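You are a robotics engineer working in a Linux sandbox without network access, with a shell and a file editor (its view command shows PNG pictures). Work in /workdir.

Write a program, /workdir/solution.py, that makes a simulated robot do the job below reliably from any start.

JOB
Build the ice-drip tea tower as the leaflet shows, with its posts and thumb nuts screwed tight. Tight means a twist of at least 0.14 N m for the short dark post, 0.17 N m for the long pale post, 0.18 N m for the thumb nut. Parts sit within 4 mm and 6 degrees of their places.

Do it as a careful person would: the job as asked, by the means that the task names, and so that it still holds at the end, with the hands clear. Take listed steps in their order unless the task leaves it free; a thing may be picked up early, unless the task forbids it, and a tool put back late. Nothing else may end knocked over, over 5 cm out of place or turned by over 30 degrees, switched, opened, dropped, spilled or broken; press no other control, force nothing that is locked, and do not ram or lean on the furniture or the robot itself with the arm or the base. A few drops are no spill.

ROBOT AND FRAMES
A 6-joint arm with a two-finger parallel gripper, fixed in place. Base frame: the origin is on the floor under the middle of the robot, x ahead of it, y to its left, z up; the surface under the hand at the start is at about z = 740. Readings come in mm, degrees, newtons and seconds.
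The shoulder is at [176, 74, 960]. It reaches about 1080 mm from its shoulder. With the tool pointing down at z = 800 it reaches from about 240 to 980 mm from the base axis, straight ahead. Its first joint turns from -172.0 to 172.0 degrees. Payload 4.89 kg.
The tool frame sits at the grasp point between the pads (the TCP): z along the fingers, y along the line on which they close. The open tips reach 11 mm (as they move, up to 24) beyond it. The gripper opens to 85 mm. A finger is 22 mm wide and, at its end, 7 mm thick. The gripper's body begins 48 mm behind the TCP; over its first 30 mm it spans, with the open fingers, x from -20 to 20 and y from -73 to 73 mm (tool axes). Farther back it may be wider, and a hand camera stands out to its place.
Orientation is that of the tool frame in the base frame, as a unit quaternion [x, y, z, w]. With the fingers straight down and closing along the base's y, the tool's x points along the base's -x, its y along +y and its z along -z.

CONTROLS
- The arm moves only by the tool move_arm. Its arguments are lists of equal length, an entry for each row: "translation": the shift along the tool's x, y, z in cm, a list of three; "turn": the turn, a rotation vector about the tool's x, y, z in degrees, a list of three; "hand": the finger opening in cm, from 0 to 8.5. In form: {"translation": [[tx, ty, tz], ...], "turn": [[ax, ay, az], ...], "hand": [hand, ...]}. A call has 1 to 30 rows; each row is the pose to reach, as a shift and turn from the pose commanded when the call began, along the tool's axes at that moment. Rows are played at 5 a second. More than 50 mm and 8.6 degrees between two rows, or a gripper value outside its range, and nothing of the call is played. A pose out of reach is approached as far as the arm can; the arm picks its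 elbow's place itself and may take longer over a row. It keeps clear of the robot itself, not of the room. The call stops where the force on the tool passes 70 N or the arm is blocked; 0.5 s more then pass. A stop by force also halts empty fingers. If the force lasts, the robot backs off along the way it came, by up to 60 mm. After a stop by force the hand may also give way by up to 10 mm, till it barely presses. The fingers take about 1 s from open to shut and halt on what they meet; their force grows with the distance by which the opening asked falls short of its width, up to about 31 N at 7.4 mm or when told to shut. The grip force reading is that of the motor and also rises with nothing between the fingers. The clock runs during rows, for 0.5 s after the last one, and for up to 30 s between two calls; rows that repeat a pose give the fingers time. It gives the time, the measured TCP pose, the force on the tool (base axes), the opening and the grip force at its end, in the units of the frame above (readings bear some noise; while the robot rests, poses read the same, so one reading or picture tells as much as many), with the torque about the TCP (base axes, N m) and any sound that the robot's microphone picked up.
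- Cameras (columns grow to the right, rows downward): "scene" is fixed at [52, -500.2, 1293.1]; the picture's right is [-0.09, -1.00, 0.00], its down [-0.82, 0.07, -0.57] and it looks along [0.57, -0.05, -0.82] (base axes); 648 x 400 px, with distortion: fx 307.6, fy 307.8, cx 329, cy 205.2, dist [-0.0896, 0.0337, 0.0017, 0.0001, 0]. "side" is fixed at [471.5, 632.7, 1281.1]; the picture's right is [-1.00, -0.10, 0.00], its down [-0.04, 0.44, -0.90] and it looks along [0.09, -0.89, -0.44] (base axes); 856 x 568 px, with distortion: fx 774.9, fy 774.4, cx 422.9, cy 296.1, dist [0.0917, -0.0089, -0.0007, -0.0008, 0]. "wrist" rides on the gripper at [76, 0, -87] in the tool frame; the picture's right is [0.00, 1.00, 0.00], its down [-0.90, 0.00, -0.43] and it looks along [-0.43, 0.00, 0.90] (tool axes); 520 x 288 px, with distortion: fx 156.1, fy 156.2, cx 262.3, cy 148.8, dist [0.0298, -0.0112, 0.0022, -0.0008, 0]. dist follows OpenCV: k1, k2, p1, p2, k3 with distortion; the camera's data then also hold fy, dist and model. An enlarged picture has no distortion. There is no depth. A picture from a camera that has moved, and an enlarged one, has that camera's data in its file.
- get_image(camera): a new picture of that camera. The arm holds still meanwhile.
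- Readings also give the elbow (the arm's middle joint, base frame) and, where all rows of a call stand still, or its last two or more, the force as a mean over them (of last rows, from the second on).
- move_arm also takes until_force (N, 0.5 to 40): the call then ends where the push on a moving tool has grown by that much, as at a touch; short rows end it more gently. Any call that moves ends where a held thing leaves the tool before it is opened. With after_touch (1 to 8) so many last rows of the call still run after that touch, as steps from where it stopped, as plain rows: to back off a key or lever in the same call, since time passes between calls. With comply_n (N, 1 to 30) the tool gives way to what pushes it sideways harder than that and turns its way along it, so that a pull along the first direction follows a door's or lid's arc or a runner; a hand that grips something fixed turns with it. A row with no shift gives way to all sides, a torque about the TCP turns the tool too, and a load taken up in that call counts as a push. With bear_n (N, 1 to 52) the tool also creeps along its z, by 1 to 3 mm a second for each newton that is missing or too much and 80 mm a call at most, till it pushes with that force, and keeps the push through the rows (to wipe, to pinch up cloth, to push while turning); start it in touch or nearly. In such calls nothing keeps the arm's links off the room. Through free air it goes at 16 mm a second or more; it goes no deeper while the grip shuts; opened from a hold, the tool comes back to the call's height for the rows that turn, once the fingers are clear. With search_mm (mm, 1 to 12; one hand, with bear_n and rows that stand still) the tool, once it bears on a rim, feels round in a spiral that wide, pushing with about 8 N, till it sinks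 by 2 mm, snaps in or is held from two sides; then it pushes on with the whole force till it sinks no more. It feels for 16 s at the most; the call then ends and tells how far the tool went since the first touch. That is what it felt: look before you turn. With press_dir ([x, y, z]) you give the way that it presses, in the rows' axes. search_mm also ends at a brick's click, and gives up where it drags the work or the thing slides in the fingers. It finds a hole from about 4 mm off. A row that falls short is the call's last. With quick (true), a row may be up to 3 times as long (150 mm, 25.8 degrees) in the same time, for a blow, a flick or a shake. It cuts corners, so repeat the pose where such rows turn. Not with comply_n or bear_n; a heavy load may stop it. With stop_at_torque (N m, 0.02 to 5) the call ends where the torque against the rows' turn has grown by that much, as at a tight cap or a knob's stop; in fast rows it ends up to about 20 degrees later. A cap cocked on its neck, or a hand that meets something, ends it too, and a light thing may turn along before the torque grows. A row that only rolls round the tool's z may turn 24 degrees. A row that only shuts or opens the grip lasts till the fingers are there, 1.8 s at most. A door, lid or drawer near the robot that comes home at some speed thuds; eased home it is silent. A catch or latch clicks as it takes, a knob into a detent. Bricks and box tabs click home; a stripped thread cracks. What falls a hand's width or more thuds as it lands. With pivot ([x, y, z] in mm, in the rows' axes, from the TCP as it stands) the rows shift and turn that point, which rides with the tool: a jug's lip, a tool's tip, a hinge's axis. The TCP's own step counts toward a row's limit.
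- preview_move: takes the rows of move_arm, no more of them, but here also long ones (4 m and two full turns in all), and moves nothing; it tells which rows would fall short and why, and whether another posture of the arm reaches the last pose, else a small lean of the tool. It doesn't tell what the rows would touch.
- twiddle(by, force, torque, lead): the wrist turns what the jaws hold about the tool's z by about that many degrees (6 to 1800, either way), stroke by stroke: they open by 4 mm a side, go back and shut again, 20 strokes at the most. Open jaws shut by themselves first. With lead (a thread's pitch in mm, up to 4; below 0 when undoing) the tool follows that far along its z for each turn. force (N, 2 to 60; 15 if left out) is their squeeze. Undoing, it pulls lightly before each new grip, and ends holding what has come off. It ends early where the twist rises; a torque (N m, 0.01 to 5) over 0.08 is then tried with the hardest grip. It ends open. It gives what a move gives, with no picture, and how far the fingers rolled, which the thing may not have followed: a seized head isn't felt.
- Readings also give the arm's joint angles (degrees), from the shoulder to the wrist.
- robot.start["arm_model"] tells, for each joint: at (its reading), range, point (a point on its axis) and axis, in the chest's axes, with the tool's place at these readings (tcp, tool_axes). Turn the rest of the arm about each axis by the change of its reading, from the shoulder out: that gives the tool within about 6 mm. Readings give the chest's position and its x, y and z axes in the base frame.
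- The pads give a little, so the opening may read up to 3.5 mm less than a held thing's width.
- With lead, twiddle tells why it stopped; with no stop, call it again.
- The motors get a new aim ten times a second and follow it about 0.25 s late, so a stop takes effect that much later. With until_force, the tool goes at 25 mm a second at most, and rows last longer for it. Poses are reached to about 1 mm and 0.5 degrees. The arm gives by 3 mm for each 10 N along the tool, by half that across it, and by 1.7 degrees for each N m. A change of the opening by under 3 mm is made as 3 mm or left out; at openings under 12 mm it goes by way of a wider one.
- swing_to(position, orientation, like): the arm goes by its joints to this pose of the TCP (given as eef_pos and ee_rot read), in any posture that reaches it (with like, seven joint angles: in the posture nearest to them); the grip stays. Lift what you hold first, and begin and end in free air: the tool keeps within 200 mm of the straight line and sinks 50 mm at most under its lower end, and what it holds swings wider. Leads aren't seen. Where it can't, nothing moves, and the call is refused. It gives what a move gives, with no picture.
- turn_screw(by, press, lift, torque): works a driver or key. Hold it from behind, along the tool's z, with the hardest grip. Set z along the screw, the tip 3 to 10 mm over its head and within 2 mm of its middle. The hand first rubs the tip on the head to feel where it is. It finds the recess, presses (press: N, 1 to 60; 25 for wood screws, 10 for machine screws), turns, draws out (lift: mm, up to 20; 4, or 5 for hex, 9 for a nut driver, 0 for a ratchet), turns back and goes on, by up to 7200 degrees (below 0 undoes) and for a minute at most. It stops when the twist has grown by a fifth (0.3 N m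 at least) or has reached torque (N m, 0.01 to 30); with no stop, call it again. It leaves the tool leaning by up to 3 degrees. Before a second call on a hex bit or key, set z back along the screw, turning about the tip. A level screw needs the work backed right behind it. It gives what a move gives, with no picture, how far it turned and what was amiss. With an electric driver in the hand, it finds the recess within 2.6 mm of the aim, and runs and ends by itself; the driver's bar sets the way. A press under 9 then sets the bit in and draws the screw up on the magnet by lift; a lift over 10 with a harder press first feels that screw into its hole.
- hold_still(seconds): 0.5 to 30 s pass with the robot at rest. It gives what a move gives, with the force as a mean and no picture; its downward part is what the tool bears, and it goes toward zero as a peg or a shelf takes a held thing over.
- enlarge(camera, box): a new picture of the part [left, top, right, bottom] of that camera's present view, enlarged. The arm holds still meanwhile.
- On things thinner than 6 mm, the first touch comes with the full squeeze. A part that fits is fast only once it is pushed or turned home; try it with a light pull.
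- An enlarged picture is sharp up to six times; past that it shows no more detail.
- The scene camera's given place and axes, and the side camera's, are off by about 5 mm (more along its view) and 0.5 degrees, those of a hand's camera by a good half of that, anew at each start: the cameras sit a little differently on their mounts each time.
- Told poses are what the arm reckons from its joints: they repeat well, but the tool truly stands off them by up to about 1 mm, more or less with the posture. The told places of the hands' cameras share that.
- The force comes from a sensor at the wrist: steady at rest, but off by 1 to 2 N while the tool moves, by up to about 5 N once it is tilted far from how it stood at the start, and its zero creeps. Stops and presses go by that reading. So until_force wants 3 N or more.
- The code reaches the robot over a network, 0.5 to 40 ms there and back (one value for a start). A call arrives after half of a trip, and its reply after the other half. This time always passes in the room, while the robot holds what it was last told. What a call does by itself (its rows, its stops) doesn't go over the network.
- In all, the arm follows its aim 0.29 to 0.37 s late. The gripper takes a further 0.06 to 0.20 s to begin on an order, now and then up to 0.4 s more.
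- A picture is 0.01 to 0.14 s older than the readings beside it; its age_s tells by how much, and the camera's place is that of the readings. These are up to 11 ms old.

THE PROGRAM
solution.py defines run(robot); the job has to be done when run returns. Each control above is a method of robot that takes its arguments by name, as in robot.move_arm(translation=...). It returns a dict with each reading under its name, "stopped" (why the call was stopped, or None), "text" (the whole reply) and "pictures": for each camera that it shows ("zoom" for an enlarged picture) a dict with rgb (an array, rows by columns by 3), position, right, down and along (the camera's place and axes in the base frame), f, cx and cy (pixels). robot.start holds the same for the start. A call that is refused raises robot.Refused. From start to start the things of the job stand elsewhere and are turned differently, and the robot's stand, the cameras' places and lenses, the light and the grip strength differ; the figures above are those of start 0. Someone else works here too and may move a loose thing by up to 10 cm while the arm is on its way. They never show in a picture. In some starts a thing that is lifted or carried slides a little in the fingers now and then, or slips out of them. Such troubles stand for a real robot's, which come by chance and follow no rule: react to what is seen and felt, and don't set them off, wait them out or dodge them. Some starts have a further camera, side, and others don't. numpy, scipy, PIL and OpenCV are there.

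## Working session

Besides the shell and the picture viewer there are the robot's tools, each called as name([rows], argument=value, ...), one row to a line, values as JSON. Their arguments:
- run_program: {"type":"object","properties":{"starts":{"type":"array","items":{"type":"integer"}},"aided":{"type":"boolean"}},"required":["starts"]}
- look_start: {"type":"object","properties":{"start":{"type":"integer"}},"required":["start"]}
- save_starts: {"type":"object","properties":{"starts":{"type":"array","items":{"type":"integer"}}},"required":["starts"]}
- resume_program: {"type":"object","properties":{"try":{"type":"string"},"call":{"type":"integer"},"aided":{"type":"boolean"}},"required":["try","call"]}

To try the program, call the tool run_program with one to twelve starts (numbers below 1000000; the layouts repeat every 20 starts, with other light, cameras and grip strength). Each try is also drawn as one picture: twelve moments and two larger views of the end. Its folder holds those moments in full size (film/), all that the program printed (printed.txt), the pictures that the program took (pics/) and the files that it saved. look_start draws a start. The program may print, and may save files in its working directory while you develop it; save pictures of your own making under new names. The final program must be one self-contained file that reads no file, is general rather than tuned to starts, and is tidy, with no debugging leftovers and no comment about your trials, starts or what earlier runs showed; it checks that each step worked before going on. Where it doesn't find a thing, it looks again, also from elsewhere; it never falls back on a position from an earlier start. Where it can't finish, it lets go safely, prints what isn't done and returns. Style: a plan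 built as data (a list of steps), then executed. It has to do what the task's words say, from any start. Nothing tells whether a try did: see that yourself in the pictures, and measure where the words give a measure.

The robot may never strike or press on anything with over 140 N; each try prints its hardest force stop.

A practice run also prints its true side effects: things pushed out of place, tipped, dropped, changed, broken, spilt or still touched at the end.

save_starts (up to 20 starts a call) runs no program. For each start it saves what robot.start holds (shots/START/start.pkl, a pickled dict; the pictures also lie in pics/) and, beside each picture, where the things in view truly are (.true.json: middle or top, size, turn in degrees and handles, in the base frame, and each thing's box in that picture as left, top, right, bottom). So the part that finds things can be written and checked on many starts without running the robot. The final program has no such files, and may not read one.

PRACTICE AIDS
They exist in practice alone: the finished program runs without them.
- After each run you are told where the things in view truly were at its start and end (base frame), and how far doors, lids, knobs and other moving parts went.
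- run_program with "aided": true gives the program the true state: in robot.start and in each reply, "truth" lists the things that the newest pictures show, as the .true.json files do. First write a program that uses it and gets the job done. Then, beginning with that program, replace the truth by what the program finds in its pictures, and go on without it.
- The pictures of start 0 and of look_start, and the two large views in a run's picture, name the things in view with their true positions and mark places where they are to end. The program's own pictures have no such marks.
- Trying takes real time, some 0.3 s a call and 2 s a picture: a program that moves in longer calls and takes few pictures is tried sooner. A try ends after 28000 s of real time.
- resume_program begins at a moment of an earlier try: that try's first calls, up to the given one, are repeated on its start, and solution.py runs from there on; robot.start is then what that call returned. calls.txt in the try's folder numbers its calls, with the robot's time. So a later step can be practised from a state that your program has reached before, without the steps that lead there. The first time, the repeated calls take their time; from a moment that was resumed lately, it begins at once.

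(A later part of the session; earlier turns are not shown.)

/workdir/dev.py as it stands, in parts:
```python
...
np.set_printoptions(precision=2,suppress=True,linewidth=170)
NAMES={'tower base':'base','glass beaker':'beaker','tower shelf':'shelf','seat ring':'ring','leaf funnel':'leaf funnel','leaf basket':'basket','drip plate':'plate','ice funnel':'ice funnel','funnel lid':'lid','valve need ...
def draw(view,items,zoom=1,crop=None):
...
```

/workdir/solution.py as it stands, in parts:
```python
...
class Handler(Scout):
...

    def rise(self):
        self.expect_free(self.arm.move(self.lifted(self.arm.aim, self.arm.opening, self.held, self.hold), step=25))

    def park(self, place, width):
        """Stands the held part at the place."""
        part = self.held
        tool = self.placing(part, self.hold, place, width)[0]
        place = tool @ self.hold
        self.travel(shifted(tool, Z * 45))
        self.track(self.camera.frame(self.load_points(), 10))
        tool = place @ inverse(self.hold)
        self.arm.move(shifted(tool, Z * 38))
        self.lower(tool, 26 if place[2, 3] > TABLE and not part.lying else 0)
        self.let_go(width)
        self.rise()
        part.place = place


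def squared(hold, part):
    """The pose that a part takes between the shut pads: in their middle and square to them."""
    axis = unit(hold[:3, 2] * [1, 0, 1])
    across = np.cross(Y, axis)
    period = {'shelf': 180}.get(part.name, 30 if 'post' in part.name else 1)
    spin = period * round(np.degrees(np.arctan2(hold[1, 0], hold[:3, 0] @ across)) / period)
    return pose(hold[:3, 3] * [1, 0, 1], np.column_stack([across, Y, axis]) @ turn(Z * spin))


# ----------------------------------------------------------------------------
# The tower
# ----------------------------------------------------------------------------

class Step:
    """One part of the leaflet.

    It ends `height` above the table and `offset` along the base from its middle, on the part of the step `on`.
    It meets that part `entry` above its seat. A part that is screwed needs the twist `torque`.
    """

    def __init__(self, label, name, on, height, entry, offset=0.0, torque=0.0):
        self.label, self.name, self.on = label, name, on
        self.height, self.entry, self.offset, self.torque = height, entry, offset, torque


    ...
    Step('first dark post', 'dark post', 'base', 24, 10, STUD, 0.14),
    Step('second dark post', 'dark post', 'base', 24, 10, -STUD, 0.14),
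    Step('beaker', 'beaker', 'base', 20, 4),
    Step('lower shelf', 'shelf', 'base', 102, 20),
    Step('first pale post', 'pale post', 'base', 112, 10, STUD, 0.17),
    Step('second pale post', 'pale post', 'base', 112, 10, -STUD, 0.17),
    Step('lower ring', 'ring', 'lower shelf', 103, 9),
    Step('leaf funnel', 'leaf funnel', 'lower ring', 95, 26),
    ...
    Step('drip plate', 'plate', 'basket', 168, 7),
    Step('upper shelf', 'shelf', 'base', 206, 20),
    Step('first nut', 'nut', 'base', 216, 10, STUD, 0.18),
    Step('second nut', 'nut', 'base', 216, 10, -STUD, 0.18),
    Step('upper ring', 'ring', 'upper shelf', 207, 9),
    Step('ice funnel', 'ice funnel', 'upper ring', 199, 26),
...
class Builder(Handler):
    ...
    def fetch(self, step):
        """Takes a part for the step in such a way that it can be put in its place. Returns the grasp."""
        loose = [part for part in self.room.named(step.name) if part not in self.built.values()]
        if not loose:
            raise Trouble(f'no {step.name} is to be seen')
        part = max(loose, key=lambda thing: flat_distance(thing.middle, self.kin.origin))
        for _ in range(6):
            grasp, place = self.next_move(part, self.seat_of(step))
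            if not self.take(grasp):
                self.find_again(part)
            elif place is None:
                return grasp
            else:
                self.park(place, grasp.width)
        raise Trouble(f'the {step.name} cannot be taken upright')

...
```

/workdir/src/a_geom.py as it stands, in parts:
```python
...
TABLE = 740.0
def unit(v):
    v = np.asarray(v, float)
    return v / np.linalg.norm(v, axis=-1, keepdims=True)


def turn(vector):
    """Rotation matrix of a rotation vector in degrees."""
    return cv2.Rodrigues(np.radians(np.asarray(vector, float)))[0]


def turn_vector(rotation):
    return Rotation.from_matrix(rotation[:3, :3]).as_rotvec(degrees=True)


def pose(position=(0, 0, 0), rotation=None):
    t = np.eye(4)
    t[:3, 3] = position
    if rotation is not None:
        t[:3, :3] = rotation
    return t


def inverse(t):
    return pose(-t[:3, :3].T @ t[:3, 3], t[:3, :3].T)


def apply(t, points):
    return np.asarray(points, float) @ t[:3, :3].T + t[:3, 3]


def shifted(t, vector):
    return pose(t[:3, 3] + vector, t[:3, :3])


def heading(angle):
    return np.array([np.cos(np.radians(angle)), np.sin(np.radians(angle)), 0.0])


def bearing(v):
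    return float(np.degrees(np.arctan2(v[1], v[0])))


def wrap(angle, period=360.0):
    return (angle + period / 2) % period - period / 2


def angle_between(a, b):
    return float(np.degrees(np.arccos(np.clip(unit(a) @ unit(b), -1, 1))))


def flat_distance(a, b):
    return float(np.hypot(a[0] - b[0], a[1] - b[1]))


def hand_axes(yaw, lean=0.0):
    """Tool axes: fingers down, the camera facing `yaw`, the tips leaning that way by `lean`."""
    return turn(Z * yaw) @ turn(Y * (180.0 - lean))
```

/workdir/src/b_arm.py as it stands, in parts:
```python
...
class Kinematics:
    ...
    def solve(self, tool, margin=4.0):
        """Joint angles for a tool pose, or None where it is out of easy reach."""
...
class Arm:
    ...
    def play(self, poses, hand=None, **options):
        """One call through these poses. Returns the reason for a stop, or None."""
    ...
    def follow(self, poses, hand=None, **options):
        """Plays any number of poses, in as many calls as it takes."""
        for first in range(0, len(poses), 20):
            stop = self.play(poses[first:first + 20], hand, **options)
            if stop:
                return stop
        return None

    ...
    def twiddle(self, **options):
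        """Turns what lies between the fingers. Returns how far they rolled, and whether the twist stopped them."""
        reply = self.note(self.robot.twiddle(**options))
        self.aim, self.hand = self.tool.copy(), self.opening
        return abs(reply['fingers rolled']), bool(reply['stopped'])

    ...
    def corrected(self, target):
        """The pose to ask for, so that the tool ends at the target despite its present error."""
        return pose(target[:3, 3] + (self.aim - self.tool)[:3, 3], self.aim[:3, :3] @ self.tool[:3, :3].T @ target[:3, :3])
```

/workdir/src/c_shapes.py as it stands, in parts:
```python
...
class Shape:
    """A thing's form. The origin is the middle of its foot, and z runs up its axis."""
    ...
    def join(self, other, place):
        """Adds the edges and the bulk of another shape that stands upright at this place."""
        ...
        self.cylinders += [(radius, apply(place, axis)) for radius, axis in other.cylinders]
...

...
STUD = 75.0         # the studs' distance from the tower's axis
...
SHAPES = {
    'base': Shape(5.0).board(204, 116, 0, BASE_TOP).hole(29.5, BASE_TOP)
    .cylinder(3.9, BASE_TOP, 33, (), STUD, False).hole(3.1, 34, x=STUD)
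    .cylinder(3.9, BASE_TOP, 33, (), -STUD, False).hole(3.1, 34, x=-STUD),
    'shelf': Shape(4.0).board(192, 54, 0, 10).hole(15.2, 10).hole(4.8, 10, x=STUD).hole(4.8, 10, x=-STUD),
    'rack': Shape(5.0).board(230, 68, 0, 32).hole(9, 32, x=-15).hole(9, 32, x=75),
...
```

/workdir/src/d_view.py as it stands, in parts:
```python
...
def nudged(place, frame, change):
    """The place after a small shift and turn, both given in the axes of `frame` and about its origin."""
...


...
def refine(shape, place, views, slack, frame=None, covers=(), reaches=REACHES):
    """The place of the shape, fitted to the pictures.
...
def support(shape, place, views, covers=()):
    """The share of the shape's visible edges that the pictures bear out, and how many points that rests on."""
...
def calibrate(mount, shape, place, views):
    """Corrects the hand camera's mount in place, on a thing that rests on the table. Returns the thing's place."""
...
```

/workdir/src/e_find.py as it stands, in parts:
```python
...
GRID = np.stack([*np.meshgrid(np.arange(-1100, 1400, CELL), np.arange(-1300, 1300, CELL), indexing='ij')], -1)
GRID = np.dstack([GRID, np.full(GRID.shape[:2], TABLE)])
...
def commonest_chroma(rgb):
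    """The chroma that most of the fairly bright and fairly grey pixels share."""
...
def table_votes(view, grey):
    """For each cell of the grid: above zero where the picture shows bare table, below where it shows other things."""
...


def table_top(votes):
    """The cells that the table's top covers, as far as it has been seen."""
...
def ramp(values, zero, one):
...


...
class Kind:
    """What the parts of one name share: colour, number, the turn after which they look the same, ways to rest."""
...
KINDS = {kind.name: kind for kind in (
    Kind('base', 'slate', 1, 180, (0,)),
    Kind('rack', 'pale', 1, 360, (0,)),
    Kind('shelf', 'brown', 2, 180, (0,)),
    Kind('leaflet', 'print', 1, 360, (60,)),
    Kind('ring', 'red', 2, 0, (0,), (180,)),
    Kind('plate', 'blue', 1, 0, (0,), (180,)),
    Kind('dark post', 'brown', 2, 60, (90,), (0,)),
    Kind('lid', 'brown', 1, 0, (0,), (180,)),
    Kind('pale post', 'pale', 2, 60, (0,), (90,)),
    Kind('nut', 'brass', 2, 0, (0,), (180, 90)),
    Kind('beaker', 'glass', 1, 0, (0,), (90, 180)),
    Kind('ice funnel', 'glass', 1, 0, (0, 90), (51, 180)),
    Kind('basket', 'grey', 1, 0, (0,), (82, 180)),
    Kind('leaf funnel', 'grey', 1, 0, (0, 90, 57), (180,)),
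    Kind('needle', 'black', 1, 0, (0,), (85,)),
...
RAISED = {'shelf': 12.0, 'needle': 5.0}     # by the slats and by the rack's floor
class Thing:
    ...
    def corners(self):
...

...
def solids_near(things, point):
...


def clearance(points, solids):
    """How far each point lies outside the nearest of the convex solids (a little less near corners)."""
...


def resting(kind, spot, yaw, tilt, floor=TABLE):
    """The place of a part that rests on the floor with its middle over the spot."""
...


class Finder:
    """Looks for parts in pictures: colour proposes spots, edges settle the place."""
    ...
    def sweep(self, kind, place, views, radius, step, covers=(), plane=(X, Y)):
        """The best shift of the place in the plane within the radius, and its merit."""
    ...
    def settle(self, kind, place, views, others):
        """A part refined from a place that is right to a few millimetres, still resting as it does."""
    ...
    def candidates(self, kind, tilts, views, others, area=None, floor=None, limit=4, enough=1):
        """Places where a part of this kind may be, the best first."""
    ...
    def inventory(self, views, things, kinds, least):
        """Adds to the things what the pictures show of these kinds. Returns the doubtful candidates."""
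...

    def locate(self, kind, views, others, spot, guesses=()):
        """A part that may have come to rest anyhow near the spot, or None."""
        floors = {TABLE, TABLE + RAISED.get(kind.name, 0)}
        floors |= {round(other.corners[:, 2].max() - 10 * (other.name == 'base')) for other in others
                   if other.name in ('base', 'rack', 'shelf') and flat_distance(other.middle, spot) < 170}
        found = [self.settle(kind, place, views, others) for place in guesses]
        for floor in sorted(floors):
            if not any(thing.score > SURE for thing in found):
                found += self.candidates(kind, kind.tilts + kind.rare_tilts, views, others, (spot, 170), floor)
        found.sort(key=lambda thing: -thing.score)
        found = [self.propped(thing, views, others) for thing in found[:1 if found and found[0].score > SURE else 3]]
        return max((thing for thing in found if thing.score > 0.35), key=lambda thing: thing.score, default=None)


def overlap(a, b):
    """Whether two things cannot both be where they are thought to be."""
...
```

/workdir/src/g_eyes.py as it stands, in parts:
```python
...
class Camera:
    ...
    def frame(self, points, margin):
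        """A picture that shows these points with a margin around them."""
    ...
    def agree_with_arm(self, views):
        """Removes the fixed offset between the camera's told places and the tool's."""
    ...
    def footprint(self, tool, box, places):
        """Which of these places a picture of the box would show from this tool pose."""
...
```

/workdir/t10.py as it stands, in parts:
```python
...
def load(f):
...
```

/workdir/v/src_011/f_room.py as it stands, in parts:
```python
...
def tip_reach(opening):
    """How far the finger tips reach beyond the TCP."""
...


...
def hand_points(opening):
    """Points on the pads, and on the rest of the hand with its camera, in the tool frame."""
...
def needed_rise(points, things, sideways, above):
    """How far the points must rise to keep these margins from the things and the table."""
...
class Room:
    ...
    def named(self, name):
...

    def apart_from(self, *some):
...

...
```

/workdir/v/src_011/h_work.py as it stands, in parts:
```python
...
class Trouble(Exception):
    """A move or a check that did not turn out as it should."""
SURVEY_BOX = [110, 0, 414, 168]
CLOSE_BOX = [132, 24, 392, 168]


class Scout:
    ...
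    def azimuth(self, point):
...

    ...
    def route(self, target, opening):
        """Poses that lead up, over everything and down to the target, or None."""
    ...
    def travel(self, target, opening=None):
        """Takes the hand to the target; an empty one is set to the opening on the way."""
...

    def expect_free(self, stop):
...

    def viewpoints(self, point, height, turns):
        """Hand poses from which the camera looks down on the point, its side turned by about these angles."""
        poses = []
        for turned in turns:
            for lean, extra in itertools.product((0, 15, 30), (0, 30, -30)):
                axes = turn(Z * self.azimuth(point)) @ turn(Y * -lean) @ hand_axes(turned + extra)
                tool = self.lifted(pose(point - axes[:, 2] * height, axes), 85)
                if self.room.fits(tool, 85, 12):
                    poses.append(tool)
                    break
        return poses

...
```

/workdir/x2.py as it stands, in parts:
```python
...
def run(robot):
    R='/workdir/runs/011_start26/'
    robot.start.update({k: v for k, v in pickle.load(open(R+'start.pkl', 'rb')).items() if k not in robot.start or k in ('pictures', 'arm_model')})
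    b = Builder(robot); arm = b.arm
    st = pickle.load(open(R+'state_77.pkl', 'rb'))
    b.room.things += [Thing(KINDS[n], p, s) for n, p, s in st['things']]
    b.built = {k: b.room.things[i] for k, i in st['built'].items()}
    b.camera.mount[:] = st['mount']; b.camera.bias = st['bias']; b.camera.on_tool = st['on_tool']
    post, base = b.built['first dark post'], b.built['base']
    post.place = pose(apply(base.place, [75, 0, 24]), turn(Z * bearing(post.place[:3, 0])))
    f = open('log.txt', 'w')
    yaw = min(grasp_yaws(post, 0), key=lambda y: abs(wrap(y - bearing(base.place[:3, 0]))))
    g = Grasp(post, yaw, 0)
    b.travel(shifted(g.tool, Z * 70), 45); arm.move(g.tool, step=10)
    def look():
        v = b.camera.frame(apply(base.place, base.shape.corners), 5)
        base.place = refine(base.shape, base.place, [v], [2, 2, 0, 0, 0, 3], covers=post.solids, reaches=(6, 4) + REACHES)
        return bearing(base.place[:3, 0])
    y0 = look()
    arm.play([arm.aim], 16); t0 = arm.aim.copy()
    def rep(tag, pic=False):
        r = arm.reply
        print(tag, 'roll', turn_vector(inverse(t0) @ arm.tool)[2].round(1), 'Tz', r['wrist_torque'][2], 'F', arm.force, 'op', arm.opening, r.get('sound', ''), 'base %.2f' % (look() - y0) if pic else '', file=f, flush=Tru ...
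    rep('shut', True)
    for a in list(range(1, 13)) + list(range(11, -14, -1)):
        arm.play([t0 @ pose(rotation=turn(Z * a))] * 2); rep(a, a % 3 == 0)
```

```bash
cd /workdir && cat > ed.py <<'E'
def sub(p,a,b,count=1):
    s=open(p).read(); assert a in s,(p,a); open(p,'w').write(s.replace(a,b,count))
def between(p,a,b,new):
    s=open(p).read(); i=s.index(a); j=s.index(b,i) if b else len(s); open(p,'w').write(s[:i]+new+s[j:])
E
python3 - <<'E'
from ed import *
sub('src/b_arm.py',"""Returns how far they rolled, and whether the twist stopped them.""","""Returns how far they rolled, and whether the torque was reached.""")
sub('src/b_arm.py',"bool(reply['stopped'])","'torque asked for' in (reply['stopped'] or '')")
between('src/h_work.py','    def viewpoints(',None,'''    def rise(self):
        self.expect_free(self.arm.move(self.lifted(self.arm.aim, self.arm.opening, self.held, self.hold), step=25))

    def viewpoint(self, point, height, turned):
        """A hand pose from which the camera looks down on the point, its side turned by about this angle, or None."""
        for lean, extra in itertools.product((0, 15, 30), (0, 30, -30)):
            axes = turn(Z * self.azimuth(point)) @ turn(Y * -lean) @ hand_axes(turned + extra)
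            tool = self.lifted(pose(point - axes[:, 2] * height, axes), 85)
            if self.room.fits(tool, 85, 12) and self.route(tool, 85) is not None:
                return tool
        return None

    def close_views(self, point, turns, height=170.0, radius=105.0):
        """Pictures of all within the radius of the point, from several sides."""
        views = []
        for turned in turns:
            if (tool := self.viewpoint(point, height, turned)) is not None:
                self.travel(tool)
                views.append(self.camera.frame(point, radius))
        return views

    def scan_table(self):
        """Pictures from high up that together show the table twice over, as far as the arm could reach."""
        self.expect_free(self.arm.move(shifted(self.arm.aim, Z * max(0, SURVEY_LEVEL - self.arm.aim[2, 3])), 85))
        places = GRID[::4, ::4]
        radius = np.linalg.norm((places - self.kin.origin)[..., :2], axis=-1)
        pool = [self.lifted(pose(self.kin.origin * [1, 1, 0] + heading(a) * r + Z * SURVEY_LEVEL, hand_axes(a, lean)), 85)
                for r, lean, stride in ((400, 0, 20), (590, 0, 15), (760, 14, 12)) for a in range(-140, 100, stride)]
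        pool = [(tool, self.camera.footprint(tool, SURVEY_BOX, places)) for tool in pool
                if self.kin.solve(tool) is not None]
        views, seen = [], np.zeros(radius.shape)
        grey, under = commonest_chroma(self.camera.whole.rgb), (GRID - self.robot.start['eef_pos'])[..., :2]
        votes = table_votes(self.camera.whole, grey) * 0.2 * (np.linalg.norm(under, axis=-1) < 400)
        while len(views) < 24:
            top = table_top(votes)[::4, ::4]
            wanted = np.where(top, ramp(seen, 2, 0), 0.3 * (seen == 0) * ndimage.binary_dilation(top, iterations=8))
            wanted = wanted * (radius > 270) * (radius < 1040)
            gains = np.array([wanted[shown].sum() for _, shown in pool])
            if gains.max() < 22:
                break
            way = np.array([flat_distance(tool[:3, 3], self.arm.aim[:3, 3]) for tool, _ in pool])
            tool, shown = pool.pop(int((gains / (way + 250) ** 2 * (gains >= 22)).argmax()))
            if self.route(tool, 85) is not None:
                self.travel(tool)
                views.append(self.camera.take(SURVEY_BOX))
                seen += shown
                votes += table_votes(views[-1], grey)
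        if not views:
            raise Trouble('the table is not to be seen')
        grey = commonest_chroma(np.vstack([view.rgb for view in views]))
        self.finder = Finder(grey, table_top(sum(table_votes(view, grey) for view in views)))
        return views

    def survey(self):
        """Finds the base, calibrates the camera on it, and then finds everything else. Returns the base."""
        self.room.things.clear()
        views = self.scan_table()
        self.finder.inventory(views, self.room.things, [KINDS['base'], KINDS['leaflet']], 0.3)
        if not self.room.named('base'):
            raise Trouble('the base is not to be seen')
        base = self.room.named('base')[0]
        views += self.close_views(base.middle, (-120, -30, 60, 140))
        self.camera.agree_with_arm(views)
        base.place = calibrate(self.camera.mount, base.shape, base.place, views)
        self.take_stock(views, KINDS.values())
        return base

    def take_stock(self, views, kinds):
        """Adds the missing things of these kinds, looking closer wherever the pictures leave a doubt."""
        for doubt in self.finder.inventory(views, self.room.things, kinds, 0.45):
            known = len(self.room.named(doubt.name)) == doubt.kind.count
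            if not known and doubt.name != 'leaflet' and not any(overlap(doubt, thing) for thing in self.room.things):
                self.look_for(doubt.kind, doubt.middle, [doubt.place], 100)

    def look_for(self, kind, spot, guesses, radius):
        """Looks for a missing part around the spot, and adds it to the things. Tells whether it was there."""
        views = self.close_views(spot, (-50, 50), 130 + 0.6 * radius, radius)
        part = self.finder.locate(kind, views, self.room.things, (spot, radius), guesses) if views else None
        if part is not None:
            self.room.things.append(part)
        return part is not None

    def find_again(self, part, guesses=()):
        """Looks for a part that is not where it was: nearby first, then all over the table."""
        self.rise()
        self.room.things.remove(part)
        if not self.look_for(part.kind, part.middle, [part.place, *guesses], 170):
            self.take_stock(self.scan_table(), [part.kind])
''')
sub('src/h_work.py',"CLOSE_BOX = [132, 24, 392, 168]\n","SURVEY_LEVEL = TABLE + 330\n")
sub('src/e_find.py','''    def locate(self, kind, views, others, spot, guesses=()):
        """A part that may have come to rest anyhow near the spot, or None."""''','''    def locate(self, kind, views, others, area, guesses=()):
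        """A part that may have come to rest anyhow in the area (a spot and a radius), or None."""''')
sub('src/e_find.py',"flat_distance(other.middle, spot) < 170}","flat_distance(other.middle, area[0]) < 170}")
sub('src/e_find.py',"views, others, (spot, 170), floor)","views, others, area, floor)")
E
cat > src/i_hand.py <<'E'


# ----------------------------------------------------------------------------
# Choosing grasps
# ----------------------------------------------------------------------------

# How a part is taken: its width; the height on its axis at which the pads meet it when it stands, and how far the
# tips reach past that; whether they must not reach farther; the like height when it lies; how far the hand may lean
# while it puts the part in its place.
Grip = collections.namedtuple('Grip', 'width station depth on_flange lying_station most_skew')
GRIPS = {
    'dark post': Grip(25, 60, 14, False, 50, 3),
    'pale post': Grip(25, 76, 14, False, 58, 3),
    'nut': Grip(28, 9, 6, False, 7, 3),
    'shelf': Grip(54, 5, 8.5, True, 5, 37),
    'beaker': Grip(56, 52, 10, False, 40, 25),
    'ice funnel': Grip(56, 78, 10, False, 62, 56),
    'leaf funnel': Grip(48, 60, 9, False, 50, 56),
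    'basket': Grip(49, 32, 2.7, True, 16, 14),
    'ring': Grip(42, 13.5, 3, True, 13.5, 14),
    'plate': Grip(44, 11.5, 3, True, 11.5, 14),
    'lid': Grip(56, 12, 3.5, True, 12, 14),
    'needle': Grip(20, 93, 7, False, 98, 56),
}
MARGINS = {15.0: 0, 9.0: 12, 5.0: 35, 2.5: 90}     # room around the hand, and what having so little of it costs
LEANS = (0, 12, -12, 24, -24, 36, -36, 45, -45, 54, -54)


class Grasp:
    """One way to take a part: the hand's yaw and lean, a shift along the part, and how much shallower it grips."""

    def __init__(self, part, yaw, lean, along=0.0, shallower=0.0):
        self.part, self.yaw, self.lean, self.along, self.shallower = part, yaw, lean, along, shallower
        grip = GRIPS[part.name]
        self.width, point, depth = grip.width, [along, 0, grip.station], grip.depth - shallower
        if part.lying:
            point, depth = [0, 0, grip.lying_station + along], 12 - shallower
            self.width *= 1.155 if 'post' in part.name else 1
        point, axes, tip = apply(part.place, point), hand_axes(yaw, lean), tip_reach(self.width)
        tool = pose(point - axes @ [-5 * np.sign(lean), 0, tip - depth], axes)
        floor = TABLE + 2.3
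        if grip.on_flange and not part.lying and abs(lean) <= grip.most_skew:
            floor = max(floor, point[2] - depth)
        self.tool = shifted(tool, Z * max(0.0, floor - apply(tool, [[-11, 0, tip], [11, 0, tip]])[:, 2].min()))
        self.hold = inverse(self.tool) @ part.place
        self.skew = angle_between(-axes[:, 2], part.place[:3, 2])
        self.opening = min(85.0, self.width + 20)
        self.cost = None

    def renewed(self):
        """The like grasp on the part as it is placed now."""
        yaw = min(grasp_yaws(self.part, self.yaw), key=lambda other: abs(wrap(other - self.yaw)))
        grasp = Grasp(self.part, yaw, self.lean, self.along, self.shallower)
        grasp.opening = self.opening
        return grasp


def grasp_yaws(part, start):
    """The hand's yaws with which the pads meet the part squarely."""
    if part.name == 'shelf':
        return bearing(part.place[:3, 0]) + np.array([0, 180])
    if part.lying:
        return bearing(part.place[:3, 2]) + np.array([0, 180])
    if 'post' in part.name:
        return bearing(part.place[:3, 1]) + np.arange(0, 360, 60)
    return start + np.arange(0, 360, 15)


def spins(part, place):
    """The places that differ from this one only by a turn that makes no difference for the part."""
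    if abs(place[2, 2]) < 0.94:
        return [place]
    return [place @ pose(rotation=turn(Z * angle)) for angle in range(0, 360, 180 if part.name == 'shelf' else 15)]


def best_of(options, extra_cost):
    """The cheapest of these (cost, option) pairs once the dearer-to-find extra cost is added, and its cost."""
    best, least = None, np.inf
    for cost, option in sorted(options, key=lambda pair: pair[0]):
        if cost >= least:
            break
        cost += extra_cost(option)
        if cost < least:
            best, least = option, cost
    return best, least


class Planner(Scout):
    """Chooses grasps, and spots to stand a part on where it cannot go straight to its seat."""

    def room_cost(self, tool, opening, part, hold=None):
        """What the tightness of this pose costs; infinite where the hand cannot go there from above."""
        if self.kin.solve(tool) is None:
            return np.inf
        for margin, cost in MARGINS.items():
            if self.room.fits(tool, opening, margin, part, hold is not None):
                lifted = self.lifted(tool, opening, part, inverse(tool) @ part.place if hold is None else hold)
                return np.inf if self.kin.solve(lifted, 1.0) is None else cost
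        return np.inf

    def wrist_cost(self, tool):
        joints = self.kin.solve(tool)
        if joints is None:
            return np.inf
        return 0.04 * abs(joints[5]) + 0.3 * abs(joints[4] - 90) * (abs(joints[4] - 90) > 30)

    def placing(self, part, hold, place, width):
        """The best hand pose that puts the held part at the place, and its cost."""
        tools = [spun @ inverse(hold) for spun in spins(part, place)]
        return best_of([(self.wrist_cost(tool), tool) for tool in tools],
                       lambda tool: self.room_cost(tool, min(85, width + 12), part, hold))

    def grasps(self, part):
        """All ways to take the part, each with a first estimate of its cost."""
        variants = [(0, 0)]
        if part.name == 'shelf':
            variants += [(20, 0), (-20, 0), (44, 4.8), (-44, 4.8)]
        elif part.lying and part.shape.height > 60:
            variants += [(4, 0), (-4, 0)] if part.name == 'needle' else [(12, 0), (-12, 0), (12, 7)]
        options = []
        for yaw, lean, variant in itertools.product(grasp_yaws(part, self.azimuth(part.middle)), LEANS, variants):
            grasp = Grasp(part, yaw, lean, *variant)
            options.append((self.wrist_cost(grasp.tool) + abs(lean) + 0.6 * abs(variant[0]) + 3 * variant[1], grasp))
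        return options

    def grasp_cost(self, grasp):
        """What the tightness around the grasp costs. Narrows the opening where that helps."""
        if grasp.cost is None:
            grasp.cost = self.room_cost(grasp.tool, grasp.opening, grasp.part)
            narrow = min(85, grasp.width + 12)
            if grasp.cost > 8 and (cost := 8 + self.room_cost(grasp.tool, narrow, grasp.part)) < grasp.cost:
                grasp.cost, grasp.opening = cost, narrow
        return grasp.cost

    def carrying(self, options, place):
        """The best of these grasps for carrying the part to the place, and the cost of that."""
        def cost(grasp):
            here = self.grasp_cost(grasp)
            return here if here == np.inf else here + self.placing(grasp.part, grasp.hold, place, grasp.width)[1]
        return best_of(options, cost)

    def direct_grasp(self, part, seat):
        """The best grasp with which the part can go straight to its seat, and its cost."""
        options = [(cost + grasp.skew, grasp) for cost, grasp in self.grasps(part)]
        return self.carrying([pair for pair in options if pair[1].skew <= GRIPS[part.name].most_skew], seat)

    @staticmethod
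    def righting(options):
        """Those of the grasps with which the part can be stood upright, a steep hand costing extra."""
        return [(cost + grasp.skew + 2 * max(0, grasp.skew - 55), grasp) for cost, grasp in options if grasp.skew < 80]

    def free_spots(self, part, count=6):
        """Spots on the table with room around them and within easy reach, the best first."""
        spots = GRID[::5, ::5][ndimage.binary_erosion(self.finder.cells, iterations=14)[::5, ::5]]
        free = np.full(len(spots), np.inf)
        for thing in self.room.apart_from(part):
            height = 15 if thing.name == 'leaflet' else thing.middle[2] - TABLE
            free = np.minimum(free, clearance(spots + Z * height, thing.solids) - 0.2 * height)
        reach = np.hypot(*(spots - self.kin.origin)[:, :2].T)
        cost = (0.1 * np.linalg.norm(spots - part.middle, axis=1) + 1.5 * np.maximum(0, 110 - free)
                + 0.5 * np.maximum(0, np.abs(reach - 600) - 130))
        chosen = []
        for i in np.argsort(cost):
            if free[i] > part.shape.radius + 20 and all(flat_distance(spots[i], spot) > 90 for spot in chosen):
                chosen.append(spots[i])
            if len(chosen) == count:
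                break
        return chosen

    def standing_places(self, part):
        if part.name == 'needle':
            return [rack.place @ pose([-93, 0, RAISED['needle']]) for rack in self.room.named('rack')]
        return [pose(spot, turn(Z * self.azimuth(spot))) for spot in self.free_spots(part)]

    def lying_places(self, part):
        """The part as it lies now, moved to free spots and turned so that its top points toward the robot."""
        for spot, turned in itertools.product(self.free_spots(part), (180, 130, 230, 90, 270)):
            place = resting(part.kind, spot, self.azimuth(spot) + turned, part.tilt)
            place = place @ pose(rotation=turn(Z * -bearing(-part.place[2, :3])))
            if needed_rise(apply(place, part.shape.corners) + Z, self.room.apart_from(part), 15, 0) <= 0:
                yield place

    @staticmethod
    def supposing(part, place, question):
        """The question's answer if the part were at the place."""
        actual, part.place = part.place, place
        try:
            return question()
        finally:
            part.place = actual

    def next_move(self, part, seat):
        """The cost of getting the part to its seat, the grasp to use now, and the place to put it at on the way."""
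        grasp, cost = self.direct_grasp(part, seat)
        best = cost, grasp, None
        options = self.grasps(part) if cost > 90 else []
        for rank, place in enumerate(self.standing_places(part) if options else ()):
            grasp, cost = self.carrying(self.righting(options), place)
            cost += 60 + 5 * rank
            if cost < best[0]:
                cost += self.supposing(part, place, lambda: self.direct_grasp(part, seat)[1])
                best = min(best, (cost, grasp, place), key=lambda move: move[0])
        for place in self.lying_places(part) if part.lying else ():
            if best[0] < 260:
                break
            grasp, cost = self.carrying(options, place)
            if cost < np.inf:
                cost += 120 + self.supposing(part, place, lambda: best_of(self.righting(self.grasps(part)), self.grasp_cost)[1])
                best = min(best, (cost, grasp, place), key=lambda move: move[0])
        return best


# ----------------------------------------------------------------------------
# Taking parts and putting them down
# ----------------------------------------------------------------------------

PINCH = pose(Z * 15)    # about where the pads bear on a part, in the tool frame


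def squared(hold, part):
    """The pose that a part takes between the shut pads: in their middle and square to them."""
    axis = unit(hold[:3, 2] * [1, 0, 1])
    across = np.cross(Y, axis)
    period = {'shelf': 180}.get(part.name, 30 if 'post' in part.name else 1)
    spin = period * round(np.degrees(np.arctan2(hold[1, 0], hold[:3, 0] @ across)) / period)
    return pose(hold[:3, 3] * [1, 0, 1], np.column_stack([across, Y, axis]) @ turn(Z * spin))


class Handler(Planner):
    """Takes parts, follows them in the fingers and sets them down."""

    def __init__(self, robot):
        super().__init__(robot)
        self.width = 0.0    # of the part in the fingers

    def confirm(self, part, margin):
        """Fits the loose part to a new picture; tells whether it is there."""
        view = self.camera.frame(part.corners, margin)
        found = self.finder.settle(part.kind, part.place, [view], self.room.apart_from(part))
        if found.score < 0.3:
            return False
        part.place, part.score = found.place, found.score
        return True

    def take(self, grasp):
        """Takes the part. Returns False, with the hand still empty, where it is no longer in its place."""
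        part = grasp.part
        self.travel(self.lifted(grasp.tool, grasp.opening), grasp.opening)
        lowest = apply(grasp.tool, hand_points(round(grasp.opening))[0])[:, 2].min()
        for above in (max(1.0, part.corners[:, 2].max() + 14 - lowest), 0.0):
            if not self.confirm(part, 20):
                return False
            grasp = grasp.renewed()
            if above:
                self.expect_free(self.arm.move(shifted(grasp.tool, Z * above), step=25))
            elif self.arm.move(grasp.tool, step=5, until_force=5):
                return False
        if not self.confirm(part, 10):
            return False
        grasp = grasp.renewed()
        if np.linalg.norm(grasp.tool[:3, 3] - self.arm.tool[:3, 3]) > 1.0:
            self.expect_free(self.arm.move(grasp.tool))
        self.arm.play([self.arm.aim], grasp.width - 9)
        if not grasp.width - 5 < self.arm.opening < grasp.width + 2:
            raise Trouble(f'the fingers did not close on the {part.name} as they should')
        self.held, self.hold, self.width = part, squared(inverse(self.arm.tool) @ part.place, part), grasp.width
        self.expect_free(self.arm.move(shifted(self.arm.aim, Z * 34), step=12))
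        return True

    def watch_load(self, points=(), margin=15):
        """Takes a picture of the held part and the points, and follows the part where it has slid or swung."""
        tool, part = self.arm.tool, self.held
        if not self.arm.gripping:
            raise Trouble(f'the {part.name} slipped out of the fingers')
        part.place, pinch = tool @ self.hold, tool @ PINCH
        view = self.camera.frame(np.vstack([part.corners, *points]), margin)
        covers = solids_near(self.room.apart_from(part), part.middle)

        def fitted(place, slack):
            place = refine(part.shape, place, [view], [slack, 0.3, slack, 0.7, slack, 0], pinch, covers)
            return support(part.shape, place, [view], covers)[0], place

        fits = [fitted(part.place, 0.3)]
        change = inverse(pinch) @ fits[0][1] @ inverse(part.place) @ pinch
        if fits[0][0] < 0.45 or np.linalg.norm(change[::2, 3][:2]) > 0.9 or abs(turn_vector(change)[1]) > 1.0:
            starts = [self.finder.sweep(part.kind, nudged(part.place, pinch, [0, 0, 0, 0, swing, 0]), [view],
                                        11, 1.4, covers, tool[:3, :3].T[::2]) for swing in range(-9, 10, 3)]
            starts.sort(key=lambda start: -start[1])
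            fits += [fitted(place, 3) for place in [part.place] + [place for place, _ in starts[:3]]]
        score, place = max(fits, key=lambda fit: fit[0] + 0.04 * (fit is fits[0]))
        if score > 0.3:
            part.place, self.hold = place, inverse(tool) @ place
        return view

    def lower(self, tool, entry):
        """Lowers the hand toward this pose till it bears, slowly where the part may meet something."""
        aim, heights, height = self.arm.corrected(tool), [], self.arm.tool[2, 3] - tool[2, 3]
        while height > -8:
            height -= 1.2 if height < 10 or entry - 4 < height < entry + 6 else 4
            heights.append(height)
        self.arm.follow([shifted(aim, Z * h) for h in heights], until_force=4)

    def let_go(self):
        self.held.place = self.arm.tool @ self.hold
        self.arm.play([self.arm.aim], min(85, self.width + 12))
        self.held = self.hold = None

    def park(self, places):
        """Sets the held part down at the first of these places that the hand can get to."""
        part = self.held
        tools = (self.placing(part, self.hold, place, self.width)[0] for place in places)
        tool = next((tool for tool in tools if tool is not None), None)
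        if tool is None:
            raise Trouble(f'there is no room to set the {part.name} down')
        place = tool @ self.hold
        entry = 27 if part.name == 'needle' and place[2, 2] > 0.9 else 0
        self.travel(shifted(tool, Z * (entry + 25)))
        self.watch_load()
        tool = place @ inverse(self.hold)
        self.expect_free(self.arm.move(shifted(tool, Z * (entry + 12))))
        self.lower(tool, entry)
        self.let_go()
        self.rise()
        part.place = place
E
cat > src/j_build.py <<'E'


# ----------------------------------------------------------------------------
# The tower
# ----------------------------------------------------------------------------

class Step:
    """One part of the leaflet.

    It ends `height` above the table, on the part of the step `on`, and `offset` along the base from the middle.
    It first meets the tower `entry` above its seat. A part that is screwed meets its thread `thread` above its
    seat, and is tight with the twist `torque`.
    """

    def __init__(self, label, name, on, height, entry, offset=0.0, thread=0.0, torque=0.0):
        self.label, self.name, self.on = label, name, on
        self.height, self.entry, self.offset, self.thread, self.torque = height, entry, offset, thread, torque


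PLAN = [
    Step('first dark post', 'dark post', 'base', 24, 10, STUD, 3.7, 0.14),
    Step('second dark post', 'dark post', 'base', 24, 10, -STUD, 3.7, 0.14),
    Step('beaker', 'beaker', 'base', 18, 6),
    Step('lower shelf', 'shelf', 'base', 102, 20),
    Step('first pale post', 'pale post', 'base', 112, 10, STUD, 3.7, 0.17),
    Step('second pale post', 'pale post', 'base', 112, 10, -STUD, 3.7, 0.17),
    Step('lower ring', 'ring', 'lower shelf', 103, 9),
    Step('leaf funnel', 'leaf funnel', 'lower ring', 95, 26),
    Step('basket', 'basket', 'leaf funnel', 139, 28),
    Step('drip plate', 'plate', 'basket', 168, 7),
    Step('upper shelf', 'shelf', 'base', 206, 20),
    Step('first nut', 'nut', 'base', 216, 10, STUD, 7.4, 0.18),
    Step('second nut', 'nut', 'base', 216, 10, -STUD, 7.4, 0.18),
    Step('upper ring', 'ring', 'upper shelf', 207, 9),
    Step('ice funnel', 'ice funnel', 'upper ring', 199, 26),
    Step('lid', 'lid', 'ice funnel', 284, 7),
    Step('needle', 'needle', 'lid', 217, 84),
]
PITCH = 1.25
TORQUE_MARGIN = 1.45
SWINGS = (0, 0, 2.5, -2.5, 5, -5)   # how far a part that does not go in is next taken to have swung, unseen
ATTEMPTS = 5


class Builder(Handler):
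    """Carries out the steps, checks each, and recovers from mishaps."""

    def __init__(self, robot):
        super().__init__(robot)
        self.built = {}
        self.part = None    # the one that the present step works on

    def seat_of(self, step):
        base, under = self.built['base'], self.built[step.on]
        axis = apply(under.place, [step.offset, 0, under.shape.height])
        return pose([axis[0], axis[1], TABLE + step.height], base.place[:3, :3])

    def tower_views(self, step):
        middle = self.seat_of(step)[:3, 3] * [0, 0, 1] + self.built['base'].place[:3, 3] * [1, 1, 0]
        return self.close_views(middle + Z * SHAPES[step.name].height / 2, (-70, 110), 160, 115)

    def locate_tower(self, step, views, slack):
        """Fits the tower as a whole to the pictures; tells whether they leave no doubt that it is there."""
        base, shape = self.built['base'], Shape()
        for member in self.built.values():
            shape.join(member.shape, inverse(base.place) @ member.place)
        shape.skin = base.shape.skin
        kind, pivot = Kind('base', base.kind.colour, 1, 360, (0,), shape=shape), pose(self.seat_of(step)[:3, 3])
        covers = solids_near(self.room.apart_from(*self.built.values()), base.middle)

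        def fitted(place, slack):
            place = refine(shape, place, views, [slack, slack, 0, 0, 0, slack / 2], pivot, covers)
            return *support(shape, place, views, covers), place

        score, count, place = fitted(base.place, slack)
        if count < 40:
            return len(views) == 1
        starts = [self.finder.sweep(kind, nudged(base.place, base.place, [0, 0, 0, 0, 0, spin]), views, 18, 3, covers)
                  for spin in range(-9, 10, 3)]
        other = fitted(max(starts, key=lambda start: start[1])[0], 3)
        if other[0] > score + 0.08:
            score, _, place = other
        if score < 0.36 and len(views) > 1:
            found = self.finder.candidates(kind, (0,), views, self.room.apart_from(*self.built.values()), (base.middle, 170))
            score, place = max([(score, place)] + [(t.score, t.place) for t in found], key=lambda pair: pair[0])
        if score >= 0.36:
            move = place @ inverse(base.place)
            for member in self.built.values():
                member.place = move @ member.place
        return score >= 0.36

    def check_tower(self, step):
        """Finds the tower from two sides, and from higher up if need be. Returns the pictures."""
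        views = self.tower_views(step)
        if not self.locate_tower(step, views, 3):
            views = self.close_views(self.built['base'].middle + Z * step.height / 2, (-100, 0, 100), 300, 230)
            if not self.locate_tower(step, views, 3):
                raise Trouble('the tower is not to be seen')
        return views

    def fetch(self, step):
        """Takes a part for the step in such a way that it can be put in its place."""
        for _ in range(7):
            loose = [part for part in self.room.named(step.name) if part not in self.built.values()]
            if not loose:
                self.take_stock(self.scan_table(), [KINDS[step.name]])
                raise Trouble(f'no {step.name} was to be seen')
            cost, grasp, place = min((self.next_move(part, self.seat_of(step)) for part in loose), key=lambda move: move[0])
            self.part = loose[0] if cost == np.inf else grasp.part
            if cost == np.inf:
                raise Trouble(f'the hand finds no way to take the {step.name}')
            if not self.take(grasp):
                self.find_again(self.part)
            elif place is None:
                return
            else:
                self.park([place] + self.standing_places(self.part))
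        raise Trouble(f'the {step.name} cannot be taken upright')

    def aim(self, step):
        """Holds the part over its seat, and finds where it has to go from a picture of both."""
        for _ in range(3):
            seat = self.seat_of(step)
            tool = self.placing(self.held, self.hold, seat, self.width)[0]
            if tool is None:
                raise Trouble(f'the {step.name} cannot be put in as it is held')
            spin = inverse(seat) @ tool @ self.hold
            self.travel(shifted(tool, Z * (step.entry + 22)))
            if not self.locate_tower(step, [self.watch_load([seat[:3, 3]], 30)], 0.3):
                raise Trouble('the tower is not where it was')
            place = self.seat_of(step) @ spin
            if np.linalg.norm((place @ inverse(self.hold) - tool)[:3, 3]) < 9:
                return place
        raise Trouble(f'the {step.name} does not stay still in the fingers')

    def insert(self, step):
        """Lowers the held part into its seat or onto its thread, feeling for the hole where it meets a rim."""
        part, limit = self.held, np.clip(step.entry - 3, step.thread + 1.3, 12)

        def proud():
            self.watch_load()
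            return part.place[2, 3] - TABLE - step.height

        for swing in SWINGS:
            tool = self.aim(step) @ inverse(nudged(self.hold, PINCH, [0, 0, 0, 0, swing, 0]))
            self.expect_free(self.arm.move(shifted(tool, Z * (step.entry + 10))))
            self.lower(tool, step.entry)
            height = proud()
            if height > limit and abs(height - step.entry) < 3.5 and part.tilt < 2.5 and step.name != 'needle':
                self.arm.play([self.arm.aim] * 3, bear_n=5, search_mm=3, press_dir=(-self.arm.aim[2, :3]).tolist())
                height = proud()
            if step.thread - 3.5 < height <= limit and part.tilt < 4.5:
                return
        raise Trouble(f'the {step.name} does not go into its place')

    def fit_member(self, part, views, starts, slack):
        """How well the pictures bear out the part near one of these places, and its place there."""
        covers = solids_near(self.room.apart_from(part), part.middle)
        places = [refine(part.shape, start, views, slack, covers=covers) for start in starts]
        return max(((support(part.shape, place, views, covers)[0], place) for place in places), key=lambda fit: fit[0])

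    def screw(self, step, part):
        """Turns the post or nut down its thread till it is tight."""
        grip, place = GRIPS[step.name], pose(part.place[:3, 3], turn(Z * bearing(part.place[:3, 0])))
        view = self.camera.frame(part.corners, 10)
        place = self.fit_member(part, [view], [place], [1, 1, 0.5, 0, 0, 3 * (part.kind.symmetry > 0)])[1]
        over, axes = grip.station + tip_reach(grip.width) - grip.depth, hand_axes(bearing(self.arm.aim[:3, 0]))
        sunk, stalls = 0.0, 0
        while stalls < 2 and sunk < step.thread + 4:
            tool = pose([*place[:2, 3], TABLE + step.height + max(0.0, step.thread - sunk) + over], axes)
            self.expect_free(self.arm.move(self.arm.corrected(tool)))
            rolled, tight = self.arm.twiddle(by=1800, force=20, torque=TORQUE_MARGIN * step.torque, lead=PITCH)
            sunk, stalls = sunk + PITCH * rolled / 360, stalls + (rolled < 90)
            if tight and sunk > 0.8 * step.thread:
                return
        for _ in range(int(min(sunk, step.thread) / 3) + 1):
            self.arm.twiddle(by=-1800, force=20, lead=-PITCH)
        raise Trouble(f'the {step.name} does not screw tight')

    def inspect(self, step, part):
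        """Checks in new pictures that the part sits in its place, and counts it as built."""
        views = self.check_tower(step)
        seat, spin = self.seat_of(step), bearing(part.place[:3, 0])
        turns = range(0, 60, 10) if step.torque and part.kind.symmetry else (0,)
        starts = [pose(seat[:3, 3], turn(Z * (spin + extra))) for extra in turns]
        score, level = self.fit_member(part, views, starts, [2, 2, 0, 0, 0, 4 * (part.kind.symmetry > 0)])
        free = self.fit_member(part, views, [level, shifted(level, Z * 4), shifted(level, Z * 8)], [2, 2, 4, 3, 3, 0])
        part.place = free[1] if free[0] > score + 0.1 else level
        off = part.middle - apply(seat, Z * part.shape.height / 2)
        if not step.torque and (max(score, free[0]) < 0.3 or np.linalg.norm(off) > 3.5 or part.tilt > 5):
            raise Trouble(f'the {step.name} does not sit in its place')
        true = apply(self.built['base'].place, [step.offset, 0, step.height])
        part.place = shifted(level, (true - level[:3, 3]) * (1.0 if step.torque else 0.4))
        self.built[step.label] = part

    def put(self, step):
        self.fetch(step)
        self.insert(step)
        self.let_go()
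        if step.torque:
            self.screw(step, self.part)
        self.rise()
        self.inspect(step, self.part)

    def free_hand(self):
        """Sets down what the hand still holds, and lifts it clear."""
        part = self.held
        if part is not None and self.arm.gripping:
            self.park(self.standing_places(part))
            return
        if part is not None:
            part.place, self.held, self.hold = self.arm.tool @ self.hold, None, None
            part.place = shifted(part.place, Z * min(0, needed_rise(part.corners, self.room.apart_from(part), 0, 0)))
        self.arm.play([self.arm.aim], self.arm.opening + 12)
        self.rise()

    def recover(self, step):
        """Frees the hand after a mishap, and finds the tower and the step's part again."""
        self.free_hand()
        self.check_tower(step)
        if self.part in self.room.things:
            near = flat_distance(self.part.middle, self.seat_of(step)[:3, 3]) < 40
            self.find_again(self.part, [shifted(self.seat_of(step), Z * step.thread)] * near)

    def carry_out(self, step):
        """Does the step, trying again after mishaps. Tells whether it is done."""
        self.part = None
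        for attempt in range(ATTEMPTS):
            try:
                if attempt:
                    self.recover(step)
                self.put(step)
                return True
            except (Trouble, self.robot.Refused) as trouble:
                print(f'{step.label}: {trouble}')
        return False

    def begin(self):
        """Looks the table over, again if need be. Tells whether the base was found."""
        for _ in range(2):
            try:
                self.built['base'] = self.survey()
                return True
            except (Trouble, self.robot.Refused) as trouble:
                print(f'survey: {trouble}')
        return False

    def withdraw(self):
        try:
            self.free_hand()
            self.expect_free(self.arm.move(shifted(self.arm.aim, Z * 20)))
        except (Trouble, self.robot.Refused) as trouble:
            print(f'withdrawing: {trouble}')


def run(robot):
    builder = Builder(robot)
    if builder.begin():
        for step in PLAN:
            if not builder.carry_out(step):
                break
    builder.withdraw()
    left = [step.label for step in PLAN if step.label not in builder.built]
    print('Not done: ' + ', '.join(left) if left else 'The tower is built, its posts and nuts screwed tight.')
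E
grep -n "hold\b" src/f_room.py; cat t9.py | head -50
```

```text
99:    def travel_rise(self, tool, opening, part=None, hold=None, margin=18.0):
103:            points = np.vstack([points, apply(hold, np.vstack([part.shape.corners, part.shape.samples[::3, 0]]))])
from t10 import *
for f in sys.argv[1:]:
    b=load(f)
    b.built['base']=b.room.named('base')[0];out=[];t0=time.time()
    for step in PLAN:
        loose=[p for p in b.room.named(step.name) if p not in b.built.values()]
        if not loose: out.append(step.name+' missing');break
        part=max(loose,key=lambda t:flat_distance(t.middle,b.kin.origin));o=''
        for i in range(4):
            try: gr,pl=b.next_move(part,b.seat_of(step))
            except Trouble: o+=' NOWAY';break
            to=b.seat_of(step) if pl is None else pl
            o+=f' {"D" if pl is None else "L" if pl[2,2]<.9 else "R" if pl[2,3]>741 else "P"}{gr.lean},{gr.skew:.0f}'+(f',a{gr.along}' if gr.along else '')+f'/{gr.cost:.0f}/{b.placing(part,gr.hold,to,gr.width)[1]//10*10:.0f}'
            if pl is None:break
            part.place=pl
        part.place=b.seat_of(step);b.built[step.label]=part
        o=o.replace(' D0,0/0/0','')
        if o: out.append(step.name[:6]+o)
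    print(f[-7:],round(time.time()-t0),' | '.join(out),flush=True)
```

```bash
cd /workdir && python3 - <<'E'
from ed import *
sub('src/i_hand.py',"change[::2, 3][:2]","change[::2, 3]")
sub('src/j_build.py',"""        place = self.fit_member(part, [view], [place], [1, 1, 0.5, 0, 0, 3 * (part.kind.symmetry > 0)])[1]
""","""        score, place = self.fit_member(part, [view], [place], [1, 1, 0.5, 0, 0, 3 * (part.kind.symmetry > 0)])
        if score < 0.3:
            raise Trouble(f'the {step.name} has not stayed on its stud')
""")
E
cat t10.py | head -30
cat > t9.py <<'E'
from t10 import *
for f in sys.argv[1:]:
    b=load(f)
    b.built['base']=b.room.named('base')[0];out=[];t0=time.time()
    for step in PLAN:
        loose=[p for p in b.room.named(step.name) if p not in b.built.values()]
        if not loose: out.append(step.name+' missing');break
        o=''
        for i in range(4):
            c,gr,pl=min((b.next_move(p,b.seat_of(step)) for p in loose),key=lambda m:m[0])
            if c==np.inf: o+=' NOWAY';part=loose[0];break
            part=gr.part
            to=b.seat_of(step) if pl is None else pl
            o+=f' {"D" if pl is None else "L" if pl[2,2]<.9 else "P"}{gr.lean},{gr.skew:.0f}'+(f',a{gr.along}' if gr.along else '')+f'/{gr.cost:.0f}/{b.placing(part,gr.hold,to,gr.width)[1]//10*10:.0f}'
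            if pl is None:break
            part.place=pl
        part.place=b.seat_of(step);b.built[step.label]=part
        o=o.replace(' D0,0/0/0','')
        if step.torque:
            # twiddle sweep
            g=GRIPS[step.name];worst=-99
            for yaw in range(0,360,20):
                tool=pose(part.place[:3,3]+Z*(g.station+tip_reach(g.width)-g.depth),hand_axes(yaw))
                pts=apply(tool,np.vstack(hand_points(40)))
                worst=max(worst,-min(clearance(pts,t.solids).min() for t in b.room.apart_from(part) if t not in b.built.values()))
            if worst>-15: o+=f' SWEEP{-worst:.0f}'
        if o: out.append(step.name[:6]+o)
    print(f[-7:],round(time.time()-t0),' | '.join(out),flush=True)
E
(OMP_NUM_THREADS=1 python3 t9.py runs/005_* runs/006_start2[1356] > v/p1.txt 2>&1 &  OMP_NUM_THREADS=1 python3 t9.py runs/006_start28 runs/006_start3* > v/p2.txt 2>&1; wait); cat v/p1.txt v/p2.txt
```

```text
from dev import *
class R: pass
def load(f):
    d=pickle.load(open(f+'/data.pkl','rb'));r=R();r.start=d['start'];b=Builder(r)
    sv=[View(x['pic'],np.eye(4)) for x in d['shots'] if x['tag']=='survey']
    g=commonest_chroma(np.vstack([v.rgb for v in sv]));b.finder=Finder(g,table_top(sum(table_votes(v,g) for v in sv)))
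    b.room.things+=[Thing(KINDS[n],p,s) for n,p,s in pickle.load(open(f+'/things.pkl','rb'))]
    return b
def why(b,g):
    if b.kin.solve(g.tool) is None: return 'ik'
    pads,body=(apply(g.tool,p) for p in hand_points(round(g.width+12)))
    o=[]
    for t in b.room.things:
        if t is g.part:
            if needed_rise(body,[t],2,2)>0:o.append('self')
        else:
            if needed_rise(body,[t],2.5,6)>0:o.append('b:'+t.name)
            if needed_rise(pads,[t],2.5,.5)>0:o.append('p:'+t.name)
    if len(o)>10:o=['table']
    if b.room.arm_rise(g.tool,b.room.things)>0:o.append('arm')
    if b.kin.solve(b.lifted(g.tool,g.width+12,g.part,g.hold)) is None:o.append('liftik')
    return ','.join(o) or 'OK'
if __name__=='__main__':
  for f,n in (('21','dark post'),('25','dark post'),('35','leaf funnel'),('32','shelf'),('32','ice funnel'),('36','ice funnel'),('37','leaf funnel'),('39','nut')):
    b=load('runs/006_start'+f)
    for p in b.room.named(n):
        az=b.azimuth(p.middle)
        print(f,n,'r',round(flat_distance(p.middle,b.kin.origin)),'axis rel',round(wrap(bearing(p.place[:3,2 if n!='shelf' else 0])-az)),[(round(wrap(g.yaw-az)),g.lean,round(g.skew),why(b,g)) for c,g in b.grasps(p,58)][:14 if n!='nut' else 3])
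_start0 13 dark p P36,54,a-12/0/0 | dark p L0,90/0/0 P-45,45,a12/0/0 | ring D0,0/0/10 | ice fu D12,12/0/0
start12 32 dark p P-36,54/0/0 | dark p P-36,54,a-12/12/10 | shelf NOWAY | ice fu L-12,102,a-12/0/0 D36,54/0/0 | needle NOWAY
start15 11 dark p P-36,54/0/0 | dark p L-12,102/0/0 P36,54/0/0 | leaf f D-24,33,a12/12/30 | plate D12,12/0/0 | nut P-12,12/0/0 | ice fu D12,12/0/0
_start6 10 dark p P-36,54/0/0 | dark p P-45,45,a12/12/0 | ring D0,0/0/10 | shelf D0,0,a20/0/0 | ice fu D24,24/0/0 | lid D12,12/0/0
start21 6 dark p P-36,54/12/0 | dark p P12,78,a-12/12/10 | basket D12,12/0/0 | ring D12,12/0/0 | lid P24,24/0/0
start23 1 dark p P-36,54/0/0 | dark p P-45,45/0/0 | beaker missing
start25 19 dark p L0,90,a-12/0/0 P36,54/0/0 | dark p L-24,114,a-12/12/0 P36,54/0/0 | ring D0,0/0/10 | ring D-12,12/0/0
start26 10 dark p P-36,54/0/0 | dark p P-54,36,a12/20/0 | ring D0,0/0/10 | shelf D0,0,a20/0/0 | ice fu D24,24/0/0 | lid D12,12/0/0
Traceback (most recent call last):
  File "/workdir/t9.py", line 3, in <module>
    b=load(f)
  File "/workdir/t10.py", line 4, in load
    d=pickle.load(open(f+'/data.pkl','rb'));r=R();r.start=d['start'];b=Builder(r)
                  ~~~~^^^^^^^^^^^^^^^^^^^^
FileNotFoundError: [Errno 2] No such file or directory: 'runs/006_start28/data.pkl'
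```

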